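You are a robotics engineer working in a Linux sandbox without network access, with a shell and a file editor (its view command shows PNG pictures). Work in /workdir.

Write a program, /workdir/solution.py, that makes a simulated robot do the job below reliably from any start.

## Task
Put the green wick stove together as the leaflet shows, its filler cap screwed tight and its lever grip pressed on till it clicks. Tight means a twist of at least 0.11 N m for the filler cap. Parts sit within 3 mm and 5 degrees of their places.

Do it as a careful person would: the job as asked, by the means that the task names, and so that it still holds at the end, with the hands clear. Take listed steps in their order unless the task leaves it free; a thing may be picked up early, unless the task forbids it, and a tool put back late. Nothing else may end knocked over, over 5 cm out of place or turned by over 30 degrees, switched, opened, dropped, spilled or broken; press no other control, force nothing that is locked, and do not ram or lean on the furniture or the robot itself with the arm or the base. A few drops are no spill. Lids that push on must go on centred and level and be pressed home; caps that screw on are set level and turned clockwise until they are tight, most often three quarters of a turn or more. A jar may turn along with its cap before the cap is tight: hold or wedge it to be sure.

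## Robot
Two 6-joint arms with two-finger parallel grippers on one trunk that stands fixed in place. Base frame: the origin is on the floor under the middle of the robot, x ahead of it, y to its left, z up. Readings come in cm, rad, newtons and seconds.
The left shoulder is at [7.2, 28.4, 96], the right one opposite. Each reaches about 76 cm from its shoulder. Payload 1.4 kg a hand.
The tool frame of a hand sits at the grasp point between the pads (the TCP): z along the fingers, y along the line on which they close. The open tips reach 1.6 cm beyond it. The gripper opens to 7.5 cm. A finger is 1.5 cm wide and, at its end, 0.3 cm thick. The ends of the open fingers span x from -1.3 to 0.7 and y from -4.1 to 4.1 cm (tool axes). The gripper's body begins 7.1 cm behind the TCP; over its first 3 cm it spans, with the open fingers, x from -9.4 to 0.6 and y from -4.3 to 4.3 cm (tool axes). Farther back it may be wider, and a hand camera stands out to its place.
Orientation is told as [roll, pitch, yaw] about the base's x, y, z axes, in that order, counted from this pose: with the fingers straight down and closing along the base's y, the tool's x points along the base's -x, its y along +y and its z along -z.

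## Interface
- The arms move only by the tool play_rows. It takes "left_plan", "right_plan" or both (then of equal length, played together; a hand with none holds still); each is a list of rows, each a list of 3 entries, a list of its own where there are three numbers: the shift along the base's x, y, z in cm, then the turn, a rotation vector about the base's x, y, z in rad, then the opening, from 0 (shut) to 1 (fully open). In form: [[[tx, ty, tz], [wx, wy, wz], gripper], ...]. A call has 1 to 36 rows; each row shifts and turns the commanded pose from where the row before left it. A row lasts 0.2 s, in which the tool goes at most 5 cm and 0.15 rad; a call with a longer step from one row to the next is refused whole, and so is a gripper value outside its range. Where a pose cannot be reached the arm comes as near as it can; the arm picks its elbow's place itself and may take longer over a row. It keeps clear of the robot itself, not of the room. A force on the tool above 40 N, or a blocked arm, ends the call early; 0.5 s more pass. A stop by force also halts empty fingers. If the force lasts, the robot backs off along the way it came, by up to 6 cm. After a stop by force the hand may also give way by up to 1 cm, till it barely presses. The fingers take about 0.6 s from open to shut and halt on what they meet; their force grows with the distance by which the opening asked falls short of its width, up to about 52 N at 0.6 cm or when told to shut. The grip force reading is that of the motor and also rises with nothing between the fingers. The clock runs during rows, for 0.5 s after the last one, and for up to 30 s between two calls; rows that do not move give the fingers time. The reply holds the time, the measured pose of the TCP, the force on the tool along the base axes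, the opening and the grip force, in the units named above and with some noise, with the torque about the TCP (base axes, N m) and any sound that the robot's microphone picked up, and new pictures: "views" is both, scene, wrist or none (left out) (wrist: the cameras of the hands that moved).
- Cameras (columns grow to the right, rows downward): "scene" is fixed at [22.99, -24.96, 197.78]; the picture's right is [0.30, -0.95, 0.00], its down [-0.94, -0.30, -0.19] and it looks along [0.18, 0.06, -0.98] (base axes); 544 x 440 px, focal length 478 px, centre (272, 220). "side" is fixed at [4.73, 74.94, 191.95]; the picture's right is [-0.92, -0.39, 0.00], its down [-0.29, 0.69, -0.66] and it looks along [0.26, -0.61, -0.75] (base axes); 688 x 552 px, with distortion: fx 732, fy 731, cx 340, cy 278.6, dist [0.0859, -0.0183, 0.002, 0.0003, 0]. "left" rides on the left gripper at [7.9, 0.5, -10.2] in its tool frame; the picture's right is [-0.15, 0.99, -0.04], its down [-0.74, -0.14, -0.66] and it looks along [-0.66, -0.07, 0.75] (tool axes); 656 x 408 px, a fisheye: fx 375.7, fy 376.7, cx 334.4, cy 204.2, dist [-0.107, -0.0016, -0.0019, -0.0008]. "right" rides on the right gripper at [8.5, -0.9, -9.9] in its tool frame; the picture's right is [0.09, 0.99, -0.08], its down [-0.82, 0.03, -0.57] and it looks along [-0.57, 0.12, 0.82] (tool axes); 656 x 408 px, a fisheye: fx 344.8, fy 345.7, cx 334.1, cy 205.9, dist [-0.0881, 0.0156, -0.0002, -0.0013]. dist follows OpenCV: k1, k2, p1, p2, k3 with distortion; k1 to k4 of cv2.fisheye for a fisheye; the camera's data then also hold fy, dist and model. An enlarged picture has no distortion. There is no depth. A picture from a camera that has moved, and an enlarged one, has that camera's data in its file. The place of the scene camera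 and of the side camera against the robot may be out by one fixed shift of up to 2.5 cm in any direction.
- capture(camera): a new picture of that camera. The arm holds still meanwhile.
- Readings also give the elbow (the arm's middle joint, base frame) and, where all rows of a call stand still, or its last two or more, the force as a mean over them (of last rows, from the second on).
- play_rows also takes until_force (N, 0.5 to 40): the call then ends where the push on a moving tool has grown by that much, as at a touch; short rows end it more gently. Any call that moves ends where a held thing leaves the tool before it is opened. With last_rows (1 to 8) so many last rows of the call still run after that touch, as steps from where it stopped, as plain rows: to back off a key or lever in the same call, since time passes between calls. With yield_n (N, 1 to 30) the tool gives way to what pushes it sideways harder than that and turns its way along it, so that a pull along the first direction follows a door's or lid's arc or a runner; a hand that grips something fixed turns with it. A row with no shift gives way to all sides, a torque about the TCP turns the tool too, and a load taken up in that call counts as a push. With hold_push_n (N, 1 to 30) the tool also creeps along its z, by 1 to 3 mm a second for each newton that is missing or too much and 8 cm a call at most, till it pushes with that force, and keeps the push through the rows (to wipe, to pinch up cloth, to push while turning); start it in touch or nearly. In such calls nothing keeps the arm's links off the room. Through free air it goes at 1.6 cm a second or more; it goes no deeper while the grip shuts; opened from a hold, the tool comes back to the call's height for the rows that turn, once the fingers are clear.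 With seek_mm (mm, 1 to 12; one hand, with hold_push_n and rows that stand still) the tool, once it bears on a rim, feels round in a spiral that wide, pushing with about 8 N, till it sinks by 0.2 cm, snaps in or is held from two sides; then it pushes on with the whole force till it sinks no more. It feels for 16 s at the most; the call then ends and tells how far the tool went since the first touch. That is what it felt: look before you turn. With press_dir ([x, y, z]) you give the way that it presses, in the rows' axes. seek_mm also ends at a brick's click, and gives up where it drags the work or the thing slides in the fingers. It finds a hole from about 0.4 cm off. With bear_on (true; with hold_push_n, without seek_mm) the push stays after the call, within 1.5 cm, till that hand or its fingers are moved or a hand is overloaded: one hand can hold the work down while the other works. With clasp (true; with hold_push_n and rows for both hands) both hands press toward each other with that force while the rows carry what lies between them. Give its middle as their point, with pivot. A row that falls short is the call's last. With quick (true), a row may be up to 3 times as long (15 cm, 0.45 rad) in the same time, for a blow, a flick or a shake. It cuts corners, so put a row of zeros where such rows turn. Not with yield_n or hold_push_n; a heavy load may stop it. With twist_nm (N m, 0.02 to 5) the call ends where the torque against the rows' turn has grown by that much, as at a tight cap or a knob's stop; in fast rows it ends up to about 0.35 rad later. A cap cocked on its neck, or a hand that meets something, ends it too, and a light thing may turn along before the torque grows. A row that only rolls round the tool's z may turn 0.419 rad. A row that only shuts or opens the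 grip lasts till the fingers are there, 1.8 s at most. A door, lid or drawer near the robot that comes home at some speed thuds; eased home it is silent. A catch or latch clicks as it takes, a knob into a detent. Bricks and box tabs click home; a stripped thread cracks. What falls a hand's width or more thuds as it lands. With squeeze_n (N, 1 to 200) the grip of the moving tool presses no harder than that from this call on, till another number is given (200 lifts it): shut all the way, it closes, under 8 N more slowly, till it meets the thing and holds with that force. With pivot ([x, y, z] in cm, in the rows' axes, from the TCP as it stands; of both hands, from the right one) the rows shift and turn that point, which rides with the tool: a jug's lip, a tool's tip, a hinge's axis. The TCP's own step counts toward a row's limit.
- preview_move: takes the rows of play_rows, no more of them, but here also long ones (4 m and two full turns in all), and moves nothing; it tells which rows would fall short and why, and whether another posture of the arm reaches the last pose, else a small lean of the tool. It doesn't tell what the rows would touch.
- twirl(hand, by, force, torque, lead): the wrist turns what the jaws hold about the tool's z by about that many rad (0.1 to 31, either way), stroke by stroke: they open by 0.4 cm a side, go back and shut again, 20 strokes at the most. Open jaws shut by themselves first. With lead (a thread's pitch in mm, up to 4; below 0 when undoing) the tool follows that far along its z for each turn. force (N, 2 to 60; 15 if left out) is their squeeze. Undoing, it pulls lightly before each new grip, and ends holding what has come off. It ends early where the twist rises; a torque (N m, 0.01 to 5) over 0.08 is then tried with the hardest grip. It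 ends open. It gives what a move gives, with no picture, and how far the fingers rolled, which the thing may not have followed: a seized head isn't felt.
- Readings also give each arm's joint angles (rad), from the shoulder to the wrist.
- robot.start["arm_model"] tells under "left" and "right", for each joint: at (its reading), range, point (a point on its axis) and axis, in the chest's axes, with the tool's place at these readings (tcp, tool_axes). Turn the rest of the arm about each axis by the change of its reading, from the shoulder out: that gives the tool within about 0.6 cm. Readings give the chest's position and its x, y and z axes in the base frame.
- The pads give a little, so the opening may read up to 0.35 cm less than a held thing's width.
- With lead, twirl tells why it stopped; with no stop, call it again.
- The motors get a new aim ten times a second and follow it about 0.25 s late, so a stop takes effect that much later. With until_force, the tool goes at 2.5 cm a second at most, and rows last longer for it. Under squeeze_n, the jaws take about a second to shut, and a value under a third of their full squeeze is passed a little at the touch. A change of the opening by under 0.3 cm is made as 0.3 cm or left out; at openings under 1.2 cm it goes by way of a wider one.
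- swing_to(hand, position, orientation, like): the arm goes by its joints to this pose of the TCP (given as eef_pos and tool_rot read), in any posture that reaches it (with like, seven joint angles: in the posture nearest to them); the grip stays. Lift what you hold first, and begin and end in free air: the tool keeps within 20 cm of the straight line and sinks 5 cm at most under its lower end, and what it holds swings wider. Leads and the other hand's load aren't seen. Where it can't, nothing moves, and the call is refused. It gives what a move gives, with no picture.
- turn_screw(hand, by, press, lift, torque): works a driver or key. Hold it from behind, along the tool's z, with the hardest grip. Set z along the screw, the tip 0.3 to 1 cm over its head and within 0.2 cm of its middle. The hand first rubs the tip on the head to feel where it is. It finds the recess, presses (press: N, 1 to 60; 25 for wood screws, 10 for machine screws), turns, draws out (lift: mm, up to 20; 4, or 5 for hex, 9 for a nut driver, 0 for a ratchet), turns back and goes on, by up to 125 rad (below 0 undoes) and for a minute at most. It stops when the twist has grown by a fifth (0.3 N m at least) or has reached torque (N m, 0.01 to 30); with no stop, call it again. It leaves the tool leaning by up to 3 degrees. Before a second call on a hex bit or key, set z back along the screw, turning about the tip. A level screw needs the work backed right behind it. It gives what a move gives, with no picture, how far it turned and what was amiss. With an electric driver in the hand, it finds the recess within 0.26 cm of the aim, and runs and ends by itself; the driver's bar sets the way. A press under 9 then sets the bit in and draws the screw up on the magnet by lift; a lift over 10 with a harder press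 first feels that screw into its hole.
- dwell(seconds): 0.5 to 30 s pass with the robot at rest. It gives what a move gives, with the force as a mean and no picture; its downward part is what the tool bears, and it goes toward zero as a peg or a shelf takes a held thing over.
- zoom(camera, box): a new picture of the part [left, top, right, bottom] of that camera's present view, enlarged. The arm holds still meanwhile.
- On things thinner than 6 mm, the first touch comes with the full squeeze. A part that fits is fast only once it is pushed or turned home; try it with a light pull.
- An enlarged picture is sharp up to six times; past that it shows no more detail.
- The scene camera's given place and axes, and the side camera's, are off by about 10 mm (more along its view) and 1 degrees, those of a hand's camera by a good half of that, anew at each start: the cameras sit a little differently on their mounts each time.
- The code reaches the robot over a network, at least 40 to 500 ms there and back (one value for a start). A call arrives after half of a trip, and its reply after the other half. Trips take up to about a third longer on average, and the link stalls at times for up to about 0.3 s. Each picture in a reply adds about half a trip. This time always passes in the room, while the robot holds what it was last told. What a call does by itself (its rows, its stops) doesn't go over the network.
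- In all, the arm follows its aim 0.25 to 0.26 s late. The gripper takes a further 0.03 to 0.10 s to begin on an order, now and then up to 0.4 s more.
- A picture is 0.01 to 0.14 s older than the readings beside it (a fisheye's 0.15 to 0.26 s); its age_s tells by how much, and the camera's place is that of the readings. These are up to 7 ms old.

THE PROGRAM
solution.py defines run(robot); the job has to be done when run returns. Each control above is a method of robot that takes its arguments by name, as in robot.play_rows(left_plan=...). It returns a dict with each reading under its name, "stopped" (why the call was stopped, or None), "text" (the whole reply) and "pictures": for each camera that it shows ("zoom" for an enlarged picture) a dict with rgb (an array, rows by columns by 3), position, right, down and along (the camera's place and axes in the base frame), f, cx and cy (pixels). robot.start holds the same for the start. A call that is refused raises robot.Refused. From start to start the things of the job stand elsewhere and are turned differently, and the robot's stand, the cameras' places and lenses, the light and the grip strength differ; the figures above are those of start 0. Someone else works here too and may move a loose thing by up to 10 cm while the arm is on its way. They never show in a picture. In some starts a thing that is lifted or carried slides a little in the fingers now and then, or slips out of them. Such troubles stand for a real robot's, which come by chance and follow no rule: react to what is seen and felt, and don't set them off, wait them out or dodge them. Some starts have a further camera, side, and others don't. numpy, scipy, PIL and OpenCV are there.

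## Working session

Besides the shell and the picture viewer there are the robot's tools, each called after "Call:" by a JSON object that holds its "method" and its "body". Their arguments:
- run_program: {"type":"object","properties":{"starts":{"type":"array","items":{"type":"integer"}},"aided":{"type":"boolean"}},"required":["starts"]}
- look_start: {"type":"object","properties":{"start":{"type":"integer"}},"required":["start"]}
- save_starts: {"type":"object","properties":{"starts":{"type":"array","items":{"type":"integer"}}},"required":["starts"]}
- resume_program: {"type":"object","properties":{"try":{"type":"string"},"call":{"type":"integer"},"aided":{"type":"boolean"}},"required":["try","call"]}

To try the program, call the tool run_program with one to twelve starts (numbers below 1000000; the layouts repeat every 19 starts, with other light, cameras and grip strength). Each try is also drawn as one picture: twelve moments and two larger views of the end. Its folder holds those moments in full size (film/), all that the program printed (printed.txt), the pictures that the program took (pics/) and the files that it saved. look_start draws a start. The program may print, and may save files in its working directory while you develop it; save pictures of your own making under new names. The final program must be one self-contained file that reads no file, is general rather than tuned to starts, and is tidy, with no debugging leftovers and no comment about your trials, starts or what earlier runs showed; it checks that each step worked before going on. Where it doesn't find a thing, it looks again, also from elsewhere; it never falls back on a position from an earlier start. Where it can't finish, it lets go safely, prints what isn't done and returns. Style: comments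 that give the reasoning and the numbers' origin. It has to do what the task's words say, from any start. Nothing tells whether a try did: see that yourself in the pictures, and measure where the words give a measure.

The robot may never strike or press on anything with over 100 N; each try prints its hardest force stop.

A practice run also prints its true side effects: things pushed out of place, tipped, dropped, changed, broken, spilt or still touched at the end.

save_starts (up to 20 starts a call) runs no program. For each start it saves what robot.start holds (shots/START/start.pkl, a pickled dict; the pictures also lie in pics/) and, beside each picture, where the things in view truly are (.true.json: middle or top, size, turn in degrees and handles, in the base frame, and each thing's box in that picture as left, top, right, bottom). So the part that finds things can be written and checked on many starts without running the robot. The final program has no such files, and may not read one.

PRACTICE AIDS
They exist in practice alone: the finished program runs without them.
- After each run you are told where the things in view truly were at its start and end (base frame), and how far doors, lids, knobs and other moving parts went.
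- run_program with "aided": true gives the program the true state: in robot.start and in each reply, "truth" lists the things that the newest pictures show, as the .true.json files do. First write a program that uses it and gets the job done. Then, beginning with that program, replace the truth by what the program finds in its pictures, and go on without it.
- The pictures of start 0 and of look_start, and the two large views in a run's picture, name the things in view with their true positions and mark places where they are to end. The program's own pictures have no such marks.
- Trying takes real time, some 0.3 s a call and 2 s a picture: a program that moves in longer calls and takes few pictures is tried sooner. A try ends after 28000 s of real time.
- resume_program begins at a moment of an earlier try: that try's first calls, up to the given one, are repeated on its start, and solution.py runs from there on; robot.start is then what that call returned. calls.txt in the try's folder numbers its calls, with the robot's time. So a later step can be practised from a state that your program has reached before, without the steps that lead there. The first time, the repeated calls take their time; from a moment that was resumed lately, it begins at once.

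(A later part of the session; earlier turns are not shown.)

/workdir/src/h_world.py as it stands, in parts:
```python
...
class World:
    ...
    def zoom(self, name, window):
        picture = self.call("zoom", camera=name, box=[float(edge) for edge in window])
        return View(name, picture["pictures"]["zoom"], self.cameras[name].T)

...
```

Call:
{"method": "run_program", "body": {"starts": [106,107,108,109,110,111,112,113,114,115,116,117]}}

```text
start 106: the program ran to its end; ended at 4712 s after 1632 calls; force stops 0; side effects: none; picture: runs/043_start106/film.png
truly, at the start (base frame, cm): stove tank middle [51.7, -9.8, 78.3], turned -83.0 degrees; stove wick middle [32.7, 8.5, 79.3], turned -64.0 degrees; stove wick middle [33.5, -42.7, 79.3], turned -156.0 degrees; stove wick middle [33.8, -46.9, 79.3], turned -70.0 degrees; stove wick middle [35.5, -1.2, 79.3], turned -49.0 degrees; stove wick middle [33.7, 5.3, 79.3], turned -55.0 degrees; stove wick middle [34.1, -51.1, 79.3], turned 116.0 degrees; stove wick middle [39.1, -0.2, 79.3], turned -128.0 degrees; stove wick middle [37.3, 6.3, 79.3], turned 44.0 degrees; narrow burner sleeve middle [45.7, 35.1, 77.3], turned 153.0 degrees; wide burner sleeve middle [45.2, -28.5, 77.8], turned -91.0 degrees; heat shield middle [70.7, -33.7, 78.2], turned 33.0 degrees; flame spreader middle [44.2, -39.8, 74.9], turned -54.0 degrees; stove post middle [36.3, 9.5, 80.9], turned -129.0 degrees; stove post middle [34.6, 2.0, 80.9], turned -37.0 degrees; stove post middle [38.2, 3.0, 80.9], turned 26.0 degrees
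truly, at the end (base frame, cm): stove tank middle [51.7, -9.8, 78.3], turned -82.0 degrees; stove wick middle [52.8, -7.9, 79.8], turned -117.0 degrees; stove wick middle [54.9, -9.5, 79.8], turned -175.0 degrees; stove wick middle [55.3, -12.2, 79.8], turned -59.0 degrees; stove wick middle [53.7, -14.3, 79.8], turned -161.0 degrees; stove wick middle [48.8, -13.1, 79.8], turned -47.0 degrees; stove wick middle [50.9, -14.7, 79.8], turned 72.0 degrees; stove wick middle [50.1, -8.2, 79.8], turned 157.0 degrees; stove wick middle [48.4, -10.3, 79.8], turned 14.0 degrees; narrow burner sleeve middle [51.9, -11.3, 86.2], turned 126.0 degrees; wide burner sleeve middle [51.9, -11.4, 86.7], turned -63.0 degrees; heat shield middle [51.9, -11.3, 87.2], turned 12.0 degrees; flame spreader middle [51.9, -11.3, 90.6], turned 38.0 degrees; stove post middle [48.5, -19.5, 85.5], turned -173.0 degrees; stove post middle [60.7, -10.1, 85.5], turned -32.0 degrees; stove post middle [46.4, -4.2, 85.5], turned 5.0 degrees
The grip has clicked at 15 N.
The cap is tight at 0.57 N m.
The stove is put together, with no part off by over 51% of the limits.

start 107: the program ran to its end; ended at 4404 s after 1668 calls; force stops 0; side effects: none; picture: runs/043_start107/film.png
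truly, at the start (base frame, cm): stove tank middle [47.4, -14.5, 79.1], turned -107.0 degrees; stove wick middle [23.5, -56.0, 80.1], turned 180.0 degrees; stove wick middle [27.2, -56.0, 80.1], turned -73.0 degrees; stove wick middle [27.2, -52.7, 80.1], turned 117.0 degrees; stove wick middle [27.2, -49.3, 80.1], turned 35.0 degrees; stove wick middle [24.2, 3.5, 80.1], turned 169.0 degrees; stove wick middle [23.5, -52.7, 80.1], turned -169.0 degrees; stove wick middle [24.3, -0.7, 80.1], turned -122.0 degrees; stove wick middle [24.3, -4.8, 80.1], turned 12.0 degrees; narrow burner sleeve middle [44.8, 31.8, 78.1], turned -50.0 degrees; wide burner sleeve middle [51.8, -41.6, 78.6], turned -129.0 degrees; heat shield middle [30.9, -39.1, 79.0], turned 172.0 degrees; flame spreader middle [33.5, -53.1, 75.8], turned -31.0 degrees; stove post middle [23.5, -49.4, 81.7], turned -165.0 degrees; stove post middle [23.5, -59.4, 81.7], turned 57.0 degrees; stove post middle [27.3, -59.3, 81.7], turned 171.0 degrees
truly, at the end (base frame, cm): stove tank middle [47.3, -14.5, 79.1], turned -106.0 degrees; stove wick middle [44.7, -18.7, 80.6], turned -63.0 degrees; stove wick middle [50.4, -15.6, 80.6], turned -24.0 degrees; stove wick middle [46.5, -12.5, 80.6], turned 132.0 degrees; stove wick middle [44.2, -13.7, 80.6], turned 170.0 degrees; stove wick middle [49.6, -18.1, 80.6], turned 100.0 degrees; stove wick middle [43.4, -16.3, 80.6], turned -155.0 degrees; stove wick middle [49.1, -13.2, 80.6], turned 163.0 degrees; stove wick middle [47.3, -19.4, 80.6], turned -71.0 degrees; narrow burner sleeve middle [46.9, -16.0, 86.9], turned -41.0 degrees; wide burner sleeve middle [46.9, -15.8, 87.4], turned -130.0 degrees; heat shield middle [47.0, -15.8, 87.8],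 turned 127.0 degrees; flame spreader middle [46.9, -15.9, 91.2], turned 0.0 degrees; stove post middle [55.4, -18.4, 86.2], turned 177.0 degrees; stove post middle [44.8, -7.4, 86.2], turned 122.0 degrees; stove post middle [40.5, -22.0, 86.2], turned -178.0 degrees
grip: the grip isn't where it was
The grip has clicked at 18 N.
The cap is tight at 0.32 N m.
The stove is put together, with no part off by over 53% of the limits.

start 108: the program ran to its end; ended at 1467 s after 1409 calls; force stops 0; side effects: none; picture: runs/043_start108/film.png
truly, at the start (base frame, cm): stove tank middle [40.8, -4.5, 79.2], turned -90.0 degrees; stove wick middle [27.0, 27.4, 80.2], turned -14.0 degrees; stove wick middle [26.3, 23.9, 80.2], turned -21.0 degrees; stove wick middle [25.5, 20.5, 80.2], turned -80.0 degrees; stove wick middle [24.7, 17.1, 80.2], turned -176.0 degrees; stove wick middle [30.9, 26.5, 80.2], turned -165.0 degrees; stove wick middle [30.1, 23.1, 80.2], turned -58.0 degrees; stove wick middle [29.3, 19.6, 80.2], turned 58.0 degrees; stove wick middle [28.5, 16.2, 80.2], turned -20.0 degrees; narrow burner sleeve middle [38.7, 46.9, 78.1], turned 117.0 degrees; wide burner sleeve middle [28.8, -27.0, 78.6], turned 98.0 degrees; heat shield middle [49.0, -25.5, 79.1], turned 24.0 degrees; flame spreader middle [30.2, 34.0, 75.6], turned -76.0 degrees; stove post middle [28.2, -39.6, 81.9], turned 87.0 degrees; stove post middle [30.3, -43.4, 81.9], turned -95.0 degrees; stove post middle [32.5, -47.3, 81.9], turned 116.0 degrees
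truly, at the end (base frame, cm): stove tank middle [40.8, -4.5, 79.2], turned -90.0 degrees; stove wick middle [37.3, -4.6, 80.8], turned 46.0 degrees; stove wick middle [37.4, -7.6, 80.8], turned 39.0 degrees; stove wick middle [42.3, -9.5, 80.8], turned -89.0 degrees; stove wick middle [44.2, -7.4, 80.8], turned 146.0 degrees; stove wick middle [42.2, -2.6, 80.8], turned 74.0 degrees; stove wick middle [39.3, -9.5, 80.8], turned -30.0 degrees; stove wick middle [39.4, -2.7, 80.8], turned 140.0 degrees; stove wick middle [44.2, -4.6, 80.8], turned -27.0 degrees; narrow burner sleeve middle [40.8, -6.1, 87.4], turned 97.0 degrees; wide burner sleeve middle [40.8, -6.0, 87.9], turned 162.0 degrees; heat shield middle [40.9, -6.0, 88.4], turned 22.0 degrees; flame spreader middle [40.8, -6.1, 92.0], turned 179.0 degrees; stove post middle [50.1, -6.1, 86.7], turned 92.0 degrees; stove post middle [36.1, 2.0, 86.7], turned 36.0 degrees; stove post middle [36.2, -14.1, 86.7], turned 177.0 degrees
The grip has clicked at 21 N.
The cap is tight at 0.51 N m.
The stove is put together, with no part off by over 43% of the limits.

start 109: the program ran to its end; ended at 4146 s after 1630 calls; force stops 0; side effects: none; picture: runs/043_start109/film.png
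truly, at the start (base frame, cm): stove tank middle [48.6, -25.2, 79.0], turned -112.0 degrees; stove wick middle [33.5, 5.3, 80.0], turned -78.0 degrees; stove wick middle [32.9, 1.9, 80.0], turned 2.0 degrees; stove wick middle [32.4, -1.6, 80.0], turned -115.0 degrees; stove wick middle [28.7, -61.3, 80.0], turned -9.0 degrees; stove wick middle [37.4, 4.7, 80.0], turned 33.0 degrees; stove wick middle [30.8, -69.9, 80.0], turned -140.0 degrees; stove wick middle [29.7, -65.6, 80.0], turned 179.0 degrees; stove wick middle [35.7, -5.7, 80.0], turned 48.0 degrees; narrow burner sleeve middle [49.2, 19.9, 77.9], turned -147.0 degrees; wide burner sleeve middle [33.0, -49.9, 78.4], turned 171.0 degrees; heat shield middle [50.0, -50.6, 78.9], turned 3.0 degrees; flame spreader middle [62.1, -42.0, 75.4], turned -177.0 degrees; stove post middle [31.8, -5.1, 81.7], turned 49.0 degrees; stove post middle [36.2, -2.2, 81.7], turned -155.0 degrees; stove post middle [36.8, 1.2, 81.7], turned -63.0 degrees
truly, at the end (base frame, cm): stove tank middle [48.6, -25.2, 79.0], turned -112.0 degrees; stove wick middle [48.1, -30.4, 80.6], turned 162.0 degrees; stove wick middle [48.0, -23.0, 80.6], turned 16.0 degrees; stove wick middle [44.4, -26.7, 80.6], turned -31.0 degrees; stove wick middle [51.7, -26.6, 80.6], turned 45.0 degrees; stove wick middle [45.4, -24.1, 80.6], turned 70.0 degrees; stove wick middle [50.6, -24.0, 80.6], turned -27.0 degrees; stove wick middle [50.6, -29.3, 80.6], turned -37.0 degrees; stove wick middle [45.4, -29.4, 80.6], turned 3.0 degrees; narrow burner sleeve middle [48.1, -26.8, 87.2], turned -114.0 degrees; wide burner sleeve middle [48.0, -26.8, 87.7], turned 159.0 degrees; heat shield middle [48.0, -26.7, 88.2], turned 52.0 degrees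; flame spreader middle [48.1, -26.6, 91.8], turned 176.0 degrees; stove post middle [56.7, -30.1, 86.5], turned -93.0 degrees; stove post middle [46.7, -17.5, 86.5], turned 162.0 degrees; stove post middle [40.8, -32.5, 86.5], turned -127.0 degrees
The grip has clicked at 18 N.
The cap is tight at 0.39 N m.
The stove is put together, with no part off by over 42% of the limits.

start 110: the program ran to its end; ended at 1689 s after 1427 calls; force stops 0; side effects: none; picture: runs/043_start110/film.png
truly, at the start (base frame, cm): stove tank middle [42.7, -21.0, 79.5], turned -87.0 degrees; stove wick middle [27.9, 1.8, 80.5], turned -127.0 degrees; stove wick middle [26.9, -1.6, 80.5], turned -59.0 degrees; stove wick middle [25.9, -5.0, 80.5], turned -141.0 degrees; stove wick middle [24.9, -8.5, 80.5], turned 178.0 degrees; stove wick middle [31.7, 0.7, 80.5], turned 92.0 degrees; stove wick middle [30.7, -2.7, 80.5], turned -58.0 degrees; stove wick middle [29.7, -6.2, 80.5], turned -92.0 degrees; stove wick middle [28.7, -9.6, 80.5], turned 53.0 degrees; narrow burner sleeve middle [31.0, 11.3, 78.4], turned -89.0 degrees; wide burner sleeve middle [48.9, -50.6, 78.9], turned -157.0 degrees; heat shield middle [22.1, -47.5, 79.4], turned -65.0 degrees; flame spreader middle [31.7, 23.2, 75.9], turned 107.0 degrees; stove post middle [26.0, -61.0, 82.2], turned -91.0 degrees; stove post middle [24.9, -65.3, 82.2], turned 147.0 degrees; stove post middle [23.9, -69.7, 82.2], turned 125.0 degrees
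truly, at the end (base frame, cm): stove tank middle [42.7, -20.9, 79.5], turned -87.0 degrees; stove wick middle [41.4, -26.1, 81.1], turned 115.0 degrees; stove wick middle [44.1, -19.0, 81.1], turned -167.0 degrees; stove wick middle [46.3, -20.9, 81.1], turned 175.0 degrees; stove wick middle [46.4, -23.8, 81.1], turned 114.0 degrees; stove wick middle [39.2, -21.2, 81.1], turned 48.0 degrees; stove wick middle [44.4, -25.9, 81.1], turned -94.0 degrees; stove wick middle [39.4, -24.1, 81.1], turned -88.0 degrees; stove wick middle [41.2, -19.1, 81.1], turned 13.0 degrees; narrow burner sleeve middle [42.8, -22.5, 87.8], turned -79.0 degrees; wide burner sleeve middle [42.7, -22.6, 88.3], turned -116.0 degrees; heat shield middle [42.8, -22.5, 88.8], turned 16.0 degrees; flame spreader middle [42.8, -22.5, 92.5], turned 113.0 degrees; stove post middle [37.7, -14.6, 87.1], turned -36.0 degrees; stove post middle [38.4, -30.9, 87.1], turned -173.0 degrees; stove post middle [52.2, -22.1, 87.1], turned -135.0 degrees
The grip has clicked at 21 N.
The cap is tight at 0.44 N m.
narrow sleeve: it can't be seen how the narrow sleeve sits in the hand
spreader: the right arm fell short
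ring: the ring isn't where it was
The stove is put together, with no part off by over 38% of the limits.

start 111: the program ran to its end; ended at 1664 s after 1398 calls; force stops 0; side effects: none; picture: runs/043_start111/film.png
truly, at the start (base frame, cm): stove tank middle [46.6, 13.3, 79.3], turned -90.0 degrees; stove wick middle [28.0, -27.2, 80.3], turned -167.0 degrees; stove wick middle [29.7, -24.1, 80.3], turned -109.0 degrees; stove wick middle [31.3, -20.9, 80.3], turned -64.0 degrees; stove wick middle [33.0, -17.7, 80.3], turned 161.0 degrees; stove wick middle [24.5, -25.4, 80.3], turned -23.0 degrees; stove wick middle [26.1, -22.2, 80.3], turned 23.0 degrees; stove wick middle [27.8, -19.0, 80.3], turned 97.0 degrees; stove wick middle [29.5, -15.8, 80.3], turned 91.0 degrees; narrow burner sleeve middle [39.0, 61.5, 78.2], turned -169.0 degrees; wide burner sleeve middle [27.1, -0.2, 78.7], turned -164.0 degrees; heat shield middle [54.1, -8.6, 79.2], turned -10.0 degrees; flame spreader middle [26.8, 50.0, 75.7], turned -90.0 degrees; stove post middle [29.5, 28.9, 82.1], turned -153.0 degrees; stove post middle [29.8, 33.4, 82.1], turned -113.0 degrees; stove post middle [30.1, 37.9, 82.1], turned -4.0 degrees
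truly, at the end (base frame, cm): stove tank middle [46.5, 13.3, 79.3], turned -90.0 degrees; stove wick middle [43.0, 13.1, 80.9], turned 170.0 degrees; stove wick middle [43.0, 10.3, 80.9], turned -163.0 degrees; stove wick middle [45.0, 8.3, 80.9], turned 12.0 degrees; stove wick middle [48.0, 8.3, 80.9], turned 161.0 degrees; stove wick middle [45.1, 15.2, 80.9], turned 89.0 degrees; stove wick middle [47.9, 15.2, 80.9], turned 114.0 degrees; stove wick middle [50.0, 13.2, 80.9], turned -166.0 degrees; stove wick middle [50.0, 10.3, 80.9], turned 134.0 degrees; narrow burner sleeve middle [46.5, 11.7, 87.7], turned 169.0 degrees; wide burner sleeve middle [46.7, 11.7, 88.2], turned -79.0 degrees; heat shield middle [46.6, 11.7, 88.7], turned -7.0 degrees; flame spreader middle [46.5, 11.7, 92.3], turned -83.0 degrees; stove post middle [56.0, 11.7, 86.9], turned -108.0 degrees; stove post middle [41.8, 3.5, 86.9], turned -116.0 degrees; stove post middle [41.8, 19.9, 86.9], turned -42.0 degrees
The grip has clicked at 15 N.
The cap is tight at 1.47 N m.
wick: the wick doesn't sit well
shield: stopped in row 7 (left hand): the held thing left the tool; the commanded pose is now the measured one
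post: stopped in row 2 (left hand): the held thing left the tool; the commanded pose is now the measured one
stand: stopped in row 7 (left hand): the held thing left the tool; the commanded pose is now the measured one
The stove is put together, with no part off by over 47% of the limits.

start 112: the program ran to its end; ended at 3608 s after 1557 calls; force stops 0; side effects: none; picture: runs/043_start112/film.png
truly, at the start (base frame, cm): stove tank middle [48.3, -12.8, 78.5], turned -12.0 degrees; stove wick middle [34.4, 13.9, 79.4], turned -179.0 degrees; stove wick middle [30.8, 10.4, 79.4], turned 168.0 degrees; stove wick middle [31.0, 7.1, 79.4], turned -44.0 degrees; stove wick middle [39.7, -44.2, 79.4], turned 68.0 degrees; stove wick middle [41.8, -52.3, 79.4], turned -75.0 degrees; stove wick middle [30.7, 13.8, 79.4], turned -10.0 degrees; stove wick middle [34.7, 7.2, 79.4], turned 87.0 degrees; stove wick middle [34.8, 3.9, 79.4], turned -128.0 degrees; narrow burner sleeve middle [34.2, 37.2, 77.4], turned 29.0 degrees; wide burner sleeve middle [57.2, -33.4, 77.9], turned -85.0 degrees; heat shield middle [39.4, -33.5, 78.4], turned -94.0 degrees; flame spreader middle [35.1, 30.0, 75.1], turned 158.0 degrees; stove post middle [31.1, 3.7, 81.0], turned 11.0 degrees; stove post middle [40.7, -48.2, 81.0], turned -63.0 degrees; stove post middle [34.6, 10.6, 81.0], turned 149.0 degrees
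truly, at the end (base frame, cm): stove tank middle [48.3, -12.8, 78.5], turned -12.0 degrees; stove wick middle [46.9, -11.2, 80.0], turned 170.0 degrees; stove wick middle [49.1, -9.7, 80.0], turned 94.0 degrees; stove wick middle [46.3, -13.8, 80.0], turned -162.0 degrees; stove wick middle [53.2, -12.5, 80.0], turned -145.0 degrees; stove wick middle [51.8, -10.1, 80.0], turned -65.0 degrees; stove wick middle [50.4, -16.6, 80.0], turned -82.0 degrees; stove wick middle [52.7, -15.2, 80.0], turned 31.0 degrees; stove wick middle [47.8, -16.1, 80.0], turned 108.0 degrees; narrow burner sleeve middle [49.8, -13.1, 86.3], turned -91.0 degrees; wide burner sleeve middle [49.9, -13.0, 86.7], turned -58.0 degrees; heat shield middle [49.9, -13.2, 87.2], turned -175.0 degrees; flame spreader middle [49.8, -13.1, 90.6], turned -177.0 degrees; stove post middle [56.3, -19.0, 85.6], turned -119.0 degrees; stove post middle [41.4, -15.9, 85.6], turned 0.0 degrees; stove post middle [51.6, -4.5, 85.6], turned 120.0 degrees
The grip has clicked at 12 N.
The cap is tight at 0.38 N m.
wide sleeve: it can't be seen how the wide sleeve sits in the hand
stand: the short rack isn't where it was
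The stove is put together, with no part off by over 54% of the limits.

start 113: the program ran to its end; ended at 3528 s after 1625 calls; force stops 0; side effects: none; picture: runs/043_start113/film.png
truly, at the start (base frame, cm): stove tank middle [45.8, -23.9, 79.9], turned -91.0 degrees; stove wick middle [26.7, -5.8, 80.9], turned 73.0 degrees; stove wick middle [26.4, -9.3, 80.9], turned 115.0 degrees; stove wick middle [30.6, -6.2, 80.9], turned -145.0 degrees; stove wick middle [26.0, -12.8, 80.9], turned -36.0 degrees; stove wick middle [30.7, -66.3, 80.9], turned 133.0 degrees; stove wick middle [30.2, -9.7, 80.9], turned -55.0 degrees; stove wick middle [29.9, -13.2, 80.9], turned -139.0 degrees; stove wick middle [29.8, -70.6, 80.9], turned 25.0 degrees; narrow burner sleeve middle [36.0, 27.4, 78.9], turned 165.0 degrees; wide burner sleeve middle [31.2, -51.0, 79.3], turned 120.0 degrees; heat shield middle [63.6, -44.4, 79.8], turned 157.0 degrees; flame spreader middle [23.5, 19.3, 76.4], turned -65.0 degrees; stove post middle [31.6, -62.0, 82.6], turned 14.0 degrees; stove post middle [25.6, -16.3, 82.6], turned -19.0 degrees; stove post middle [29.5, -16.7, 82.6], turned -41.0 degrees
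truly, at the end (base frame, cm): stove tank middle [45.7, -23.9, 79.9], turned -91.0 degrees; stove wick middle [47.2, -22.0, 81.5], turned 34.0 degrees; stove wick middle [49.1, -24.1, 81.5], turned 47.0 degrees; stove wick middle [44.3, -22.1, 81.5], turned -177.0 degrees; stove wick middle [42.3, -26.8, 81.5], turned -110.0 degrees; stove wick middle [44.3, -28.8, 81.5], turned 169.0 degrees; stove wick middle [47.1, -29.0, 81.5], turned -101.0 degrees; stove wick middle [42.3, -24.1, 81.5], turned -41.0 degrees; stove wick middle [49.2, -26.9, 81.5], turned 153.0 degrees; narrow burner sleeve middle [45.7, -25.5, 88.1], turned 40.0 degrees; wide burner sleeve middle [45.8, -25.5, 88.6], turned 144.0 degrees; heat shield middle [45.7, -25.4, 89.1], turned 133.0 degrees; flame spreader middle [45.7, -25.4, 92.7], turned -110.0 degrees; stove post middle [41.0, -33.5, 87.4], turned 74.0 degrees; stove post middle [55.0, -25.6, 87.4], turned -139.0 degrees; stove post middle [41.2, -17.4, 87.4], turned -41.0 degrees
The grip has clicked at 12 N.
The cap is tight at 0.81 N m.
shield: the shield isn't where it was
ring: the right arm fell short
The stove is put together, with no part off by over 38% of the limits.

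start 114: the program ran to its end; ended at 4771 s after 1697 calls; force stops 0; side effects: none; picture: runs/043_start114/film.png
truly, at the start (base frame, cm): stove tank middle [50.5, -11.5, 79.2], turned -81.0 degrees; stove wick middle [28.0, 4.2, 80.1], turned 105.0 degrees; stove wick middle [40.4, -59.6, 80.1], turned 179.0 degrees; stove wick middle [39.7, -56.3, 80.1], turned 44.0 degrees; stove wick middle [39.0, -53.0, 80.1], turned -53.0 degrees; stove wick middle [37.4, -63.7, 80.1], turned 39.0 degrees; stove wick middle [27.9, 8.4, 80.1], turned -17.0 degrees; stove wick middle [36.0, -57.1, 80.1], turned 74.0 degrees; stove wick middle [28.1, 0.0, 80.1], turned -172.0 degrees; narrow burner sleeve middle [44.0, 29.2, 78.2], turned 163.0 degrees; wide burner sleeve middle [59.2, -40.3, 78.6], turned -24.0 degrees; heat shield middle [30.2, -42.5, 79.1], turned 149.0 degrees; flame spreader middle [30.3, 15.9, 75.8], turned 24.0 degrees; stove post middle [35.4, -53.8, 81.8], turned -132.0 degrees; stove post middle [36.7, -60.4, 81.8], turned -91.0 degrees; stove post middle [41.1, -63.0, 81.8], turned -69.0 degrees
truly, at the end (base frame, cm): stove tank middle [50.5, -11.3, 79.2], turned -82.0 degrees; stove wick middle [54.1, -13.7, 80.7], turned 32.0 degrees; stove wick middle [48.9, -9.8, 80.7], turned -47.0 degrees; stove wick middle [53.7, -11.0, 80.7], turned 104.0 degrees; stove wick middle [49.8, -16.3, 80.7], turned 82.0 degrees; stove wick middle [47.6, -14.6, 80.7], turned 75.0 degrees; stove wick middle [51.5, -9.3, 80.7], turned -98.0 degrees; stove wick middle [47.2, -12.0, 80.7], turned 119.0 degrees; stove wick middle [52.5, -15.9, 80.7], turned 98.0 degrees; narrow burner sleeve middle [50.8, -12.8, 87.1], turned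 86.0 degrees; wide burner sleeve middle [50.8, -12.8, 87.6], turned 42.0 degrees; heat shield middle [50.6, -12.7, 88.0], turned -82.0 degrees; flame spreader middle [50.8, -12.8, 91.5], turned -21.0 degrees; stove post middle [59.5, -11.5, 86.4], turned -29.0 degrees; stove post middle [47.4, -21.1, 86.4], turned -7.0 degrees; stove post middle [45.2, -5.8, 86.4], turned 24.0 degrees
The grip has clicked at 15 N.
The cap is tight at 0.48 N m.
narrow sleeve: it can't be seen how the narrow sleeve sits in the hand
The stove is put together, with no part off by over 47% of the limits.

start 115: the program ran to its end; ended at 2409 s after 1545 calls; force stops 0; side effects: none; picture: runs/043_start115/film.png
truly, at the start (base frame, cm): stove tank middle [41.6, -11.1, 78.1], turned -92.0 degrees; stove wick middle [32.6, -39.6, 79.1], turned 136.0 degrees; stove wick middle [36.5, -39.2, 79.1], turned -54.0 degrees; stove wick middle [33.2, -46.5, 79.1], turned -145.0 degrees; stove wick middle [33.5, -50.0, 79.1], turned 91.0 degrees; stove wick middle [36.8, -42.7, 79.1], turned 40.0 degrees; stove wick middle [24.8, 8.8, 79.1], turned -19.0 degrees; stove wick middle [37.1, -46.2, 79.1], turned 49.0 degrees; stove wick middle [37.4, -49.7, 79.1], turned 82.0 degrees; narrow burner sleeve middle [28.7, 33.5, 77.0], turned -155.0 degrees; wide burner sleeve middle [27.8, -31.2, 77.5], turned -90.0 degrees; heat shield middle [52.6, -38.3, 78.0], turned 30.0 degrees; flame spreader middle [25.6, 20.9, 74.6], turned 161.0 degrees; stove post middle [32.9, -43.0, 80.8], turned -121.0 degrees; stove post middle [24.8, 4.5, 80.8], turned -83.0 degrees; stove post middle [24.9, 0.1, 80.8], turned 101.0 degrees
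truly, at the end (base frame, cm): stove tank middle [41.5, -11.1, 78.1], turned -92.0 degrees; stove wick middle [43.0, -9.3, 79.6], turned -93.0 degrees; stove wick middle [42.8, -16.1, 79.6], turned -85.0 degrees; stove wick middle [37.9, -14.0, 79.6], turned 152.0 degrees; stove wick middle [44.9, -11.4, 79.6], turned 142.0 degrees; stove wick middle [38.1, -11.0, 79.6], turned 114.0 degrees; stove wick middle [44.7, -14.2, 79.6], turned -43.0 degrees; stove wick middle [39.9, -16.0, 79.6], turned 56.0 degrees; stove wick middle [40.1, -9.2, 79.6], turned -176.0 degrees; narrow burner sleeve middle [41.5, -12.6, 86.2], turned 62.0 degrees; wide burner sleeve middle [41.5, -12.5, 86.7], turned 163.0 degrees; heat shield middle [41.3, -12.6, 87.2], turned 36.0 degrees; flame spreader middle [41.5, -12.6, 90.8], turned 75.0 degrees; stove post middle [36.6, -20.5, 85.5], turned -124.0 degrees; stove post middle [50.6, -13.0, 85.5], turned -100.0 degrees; stove post middle [37.1, -4.5, 85.5], turned 62.0 degrees
The grip has clicked at 12 N.
The cap is tight at 0.54 N m.
The stove is put together, with no part off by over 38% of the limits.

start 116: the program ran to its end; ended at 1698 s after 1633 calls; force stops 0; side effects: none; picture: runs/043_start116/film.png
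truly, at the start (base frame, cm): stove tank middle [46.0, -19.2, 79.8], turned 162.0 degrees; stove wick middle [24.2, -56.0, 80.8], turned 20.0 degrees; stove wick middle [23.8, -59.5, 80.8], turned -120.0 degrees; stove wick middle [23.4, -63.1, 80.8], turned -145.0 degrees; stove wick middle [23.0, -66.7, 80.8], turned -8.0 degrees; stove wick middle [28.1, -56.4, 80.8], turned 13.0 degrees; stove wick middle [27.8, -59.9, 80.8], turned -138.0 degrees; stove wick middle [27.4, -63.5, 80.8], turned 151.0 degrees; stove wick middle [27.0, -67.1, 80.8], turned -31.0 degrees; narrow burner sleeve middle [38.1, 28.7, 78.7], turned -10.0 degrees; wide burner sleeve middle [29.6, -39.3, 79.2], turned -91.0 degrees; heat shield middle [49.9, -44.4, 79.7], turned -20.0 degrees; flame spreader middle [52.5, 25.5, 76.1], turned 109.0 degrees; stove post middle [29.6, 5.0, 82.5], turned -3.0 degrees; stove post middle [30.3, 0.5, 82.5], turned -24.0 degrees; stove post middle [30.9, -3.9, 82.5], turned 59.0 degrees
truly, at the end (base frame, cm): stove tank middle [46.0, -19.2, 79.8], turned 162.0 degrees; stove wick middle [40.7, -19.0, 81.4], turned 150.0 degrees; stove wick middle [42.0, -21.5, 81.4], turned -65.0 degrees; stove wick middle [47.4, -21.1, 81.4], turned -110.0 degrees; stove wick middle [48.2, -18.4, 81.4], turned 3.0 degrees; stove wick middle [44.2, -14.9, 81.4], turned -21.0 degrees; stove wick middle [41.6, -16.2, 81.4], turned -82.0 degrees; stove wick middle [44.7, -22.5, 81.4], turned -158.0 degrees; stove wick middle [47.0, -15.8, 81.4], turned 21.0 degrees; narrow burner sleeve middle [44.4, -18.7, 88.2], turned -102.0 degrees; wide burner sleeve middle [44.6, -18.6, 88.7], turned -80.0 degrees; heat shield middle [44.6, -18.8, 89.2], turned -36.0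 degrees; flame spreader middle [44.5, -18.6, 92.8], turned -70.0 degrees; stove post middle [53.8, -16.7, 87.4], turned -52.0 degrees; stove post middle [41.5, -27.7, 87.4], turned -94.0 degrees; stove post middle [38.2, -11.6, 87.4], turned 10.0 degrees
The grip has clicked at 18 N.
The cap is tight at 0.80 N m.
The stove is put together, with no part off by over 46% of the limits.

start 117: the program ran to its end; ended at 3677 s after 1744 calls; force stops 0; side effects: none; picture: runs/043_start117/film.png
truly, at the start (base frame, cm): stove tank middle [45.9, -13.9, 79.2], turned -76.0 degrees; stove wick middle [24.4, 9.4, 80.2], turned 113.0 degrees; stove wick middle [24.9, 6.0, 80.2], turned 34.0 degrees; stove wick middle [29.2, 3.0, 80.2], turned 54.0 degrees; stove wick middle [25.8, -0.9, 80.2], turned 153.0 degrees; stove wick middle [28.3, 9.9, 80.2], turned 54.0 degrees; stove wick middle [35.1, -53.7, 80.2], turned -69.0 degrees; stove wick middle [34.2, -58.0, 80.2], turned 108.0 degrees; stove wick middle [28.7, 6.5, 80.2], turned 121.0 degrees; narrow burner sleeve middle [31.1, 28.9, 78.1], turned 67.0 degrees; wide burner sleeve middle [44.7, -36.3, 78.6], turned -91.0 degrees; heat shield middle [31.2, -39.4, 79.1], turned -167.0 degrees; flame spreader middle [24.1, -29.7, 75.7], turned 147.0 degrees; stove post middle [29.7, -0.4, 81.8], turned -94.0 degrees; stove post middle [25.4, 2.5, 81.8], turned -96.0 degrees; stove post middle [36.0, -49.5, 81.8], turned 152.0 degrees
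truly, at the end (base frame, cm): stove tank middle [45.9, -13.9, 79.2], turned -76.0 degrees; stove wick middle [46.8, -11.8, 80.7], turned 22.0 degrees; stove wick middle [43.4, -17.6, 80.7], turned -87.0 degrees; stove wick middle [42.7, -14.9, 80.7], turned -62.0 degrees; stove wick middle [44.1, -12.4, 80.7], turned 64.0 degrees; stove wick middle [49.2, -13.3, 80.7], turned -52.0 degrees; stove wick middle [45.7, -19.1, 80.7], turned -46.0 degrees; stove wick middle [49.8, -15.9, 80.7], turned 159.0 degrees; stove wick middle [48.4, -18.3, 80.7], turned 38.0 degrees; narrow burner sleeve middle [46.2, -15.5, 87.3], turned -38.0 degrees; wide burner sleeve middle [46.3, -15.5, 87.8], turned -60.0 degrees; heat shield middle [46.4, -15.5, 88.3], turned -77.0 degrees; flame spreader middle [46.3, -15.4, 91.8], turned 176.0 degrees; stove post middle [43.8, -24.2, 86.6], turned -89.0 degrees; stove post middle [55.2, -13.2, 86.6], turned 135.0 degrees; stove post middle [39.9, -8.8, 86.6], turned -98.0 degrees
The grip has clicked at 21 N.
cap: stopped in row 2 (right hand): the held thing left the tool; the commanded pose is now the measured one
The cap is tight at 0.41 N m.
narrow sleeve: stopped in row 7 (left hand): the held thing left the tool; the commanded pose is now the measured one
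spreader: stopped in row 7 (right hand): the held thing left the tool; the commanded pose is now the measured one
The stove is put together, with no part off by over 33% of the limits.
```

```bash
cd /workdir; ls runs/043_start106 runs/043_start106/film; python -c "
from PIL import Image
import glob
for f in ['runs/043_start106/film.png']+sorted(glob.glob('runs/043_start106/film/*.png'))[-3:]: print(f,Image.open(f).size)"; cat tools/mont.py
```

```text
runs/043_start106:
calls.txt
film
film.png
pics
printed.txt
solution.py

runs/043_start106/film:
00_0s.png
01_114s.png
02_194s.png
03_396s.png
04_755s.png
05_1148s.png
06_1416s.png
07_1959s.png
08_2792s.png
09_3696s.png
10_4129s.png
11_4712s.png
runs/043_start106/film.png (1280, 1000)
runs/043_start106/film/09_3696s.png (640, 400)
runs/043_start106/film/10_4129s.png (640, 400)
runs/043_start106/film/11_4712s.png (640, 400)
import sys, cv2, numpy as np
def mont(files, out, cols=2, scale=1.0):
    ims=[cv2.imread(f) if isinstance(f,str) else f for f in files]
    ims=[cv2.resize(i,None,fx=scale,fy=scale,interpolation=cv2.INTER_AREA if scale<1 else cv2.INTER_CUBIC) for i in ims]
    h=max(i.shape[0] for i in ims); w=max(i.shape[1] for i in ims)
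    rows=(len(ims)+cols-1)//cols
    o=np.zeros((rows*h,cols*w,3),np.uint8)
    for k,i in enumerate(ims):
        i=i.copy()
        if isinstance(files[k],str):
            cv2.putText(i,'/'.join(files[k].split('/')[-3::2])[-26:-4],(3,12),cv2.FONT_HERSHEY_SIMPLEX,0.4,(255,0,255),1)
        o[k//cols*h:k//cols*h+i.shape[0],k%cols*w:k%cols*w+i.shape[1]]=i
    cv2.imwrite(out,o)
if __name__=='__main__':
    mont(sys.argv[4:],sys.argv[1],int(sys.argv[2]),float(sys.argv[3]))
```

View /workdir/runs/043_start111/film.png

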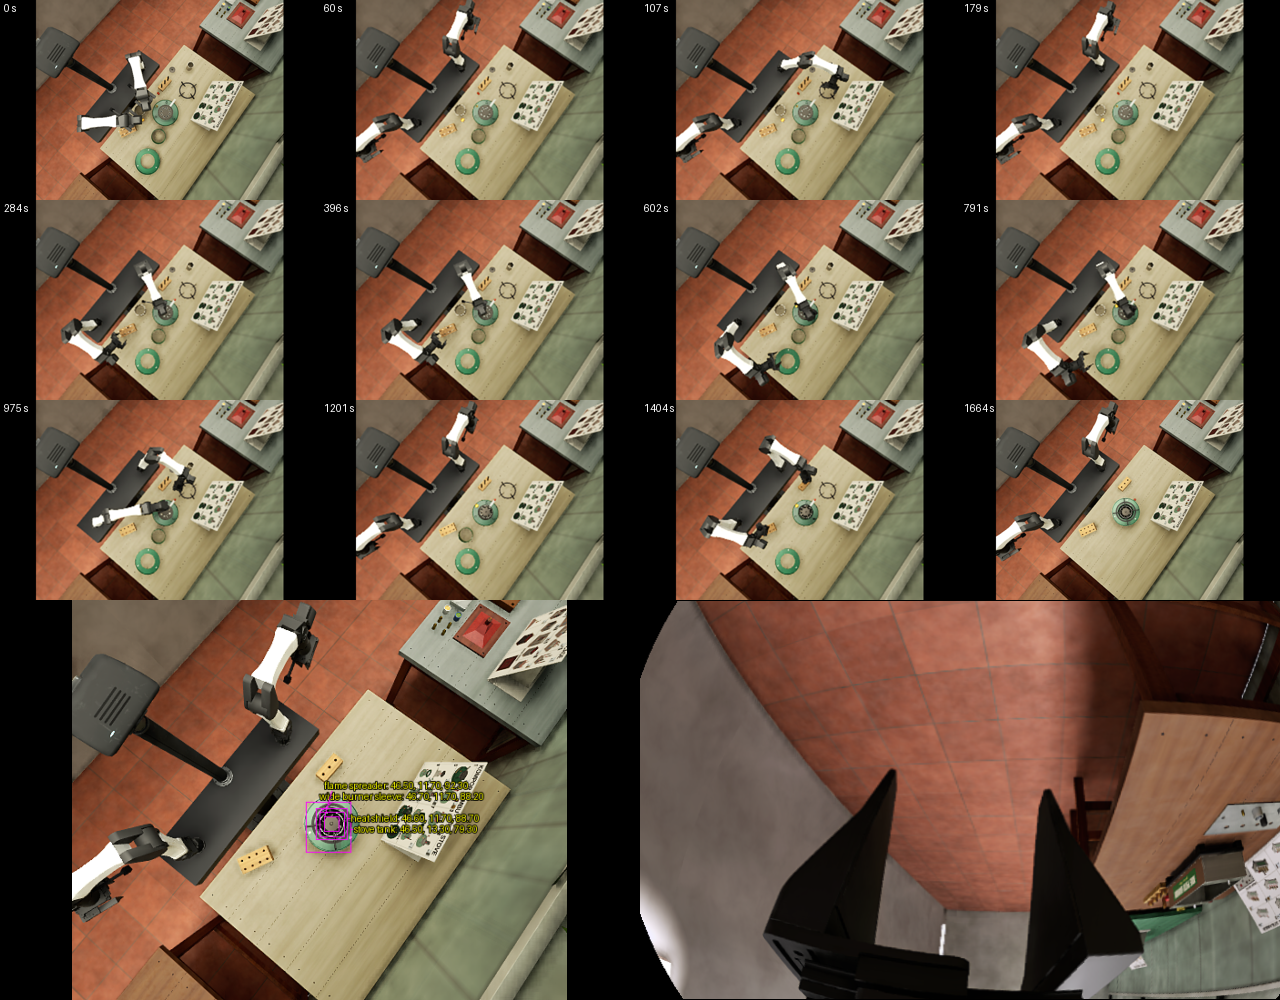

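```bash
cd /workdir && ls runs/043_start106/pics | sort -V | tail -12; cat runs/043_start106/pics/$(ls runs/043_start106/pics | sort -V | grep json | tail -1) | head -30; tail -12 runs/043_start106/calls.txt | cut -c1-160
```

```text
1696_zoom.json
1696_zoom.png
1697_zoom.json
1697_zoom.png
1700_zoom.json
1700_zoom.png
1701_zoom.json
1701_zoom.png
1702_zoom.json
1702_zoom.png
1703_zoom.json
1703_zoom.png
{"position": [25.81, -84.84, 164.08], "right": [0.8959, -0.4442, 0.0], "down": [-0.3467, -0.6994, -0.625], "along": [0.2776, 0.5599, -0.7806], "f": 2419.9, "cx": 575.2, "cy": 695.3, "age_s": 0.02}1621 4688.5 s play_rows
1622 4690.8 s play_rows
1623 4691.2 s zoom
1624 4691.9 s zoom
1625 4692.4 s zoom
1626 4693.0 s zoom
1627 4694.8 s play_rows
1628 4696.1 s play_rows
1629 4697.4 s play_rows
1630 4698.7 s play_rows
1631 4704.9 s play_rows
1632 4712.0 s play_rows
```

```bash
cd /workdir && cat > tools/ends.py <<'E'
"""last four close-ups of each run: tools/ends.py out runs..."""
import sys,glob,cv2,numpy as np,re
rows=[]
for d in sys.argv[2:]:
    fs=sorted(glob.glob(d+'/pics/*zoom.png'),key=lambda f:int(re.findall(r'(\d+)_zoom',f)[0]))[-4:]
    r=[]
    for f in fs:
        i=cv2.imread(f); s=320/max(i.shape[:2]); i=cv2.resize(i,None,fx=s,fy=s,interpolation=cv2.INTER_AREA)
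        o=np.zeros((320,320,3),np.uint8); o[:i.shape[0],:i.shape[1]]=i[:320,:320]; r.append(o)
    r=np.hstack(r); cv2.putText(r,d.split('start')[-1],(3,16),0,0.6,(255,0,255),2); rows.append(r)
cv2.imwrite(sys.argv[1],np.vstack(rows))
E
python tools/ends.py /tmp/e1.png runs/043_start10{6,7,8,9}; python tools/ends.py /tmp/e2.png runs/043_start11{0,1,2,3}; python tools/ends.py /tmp/e3.png runs/043_start11{4,5,6,7}
```

```text
(no output)
```

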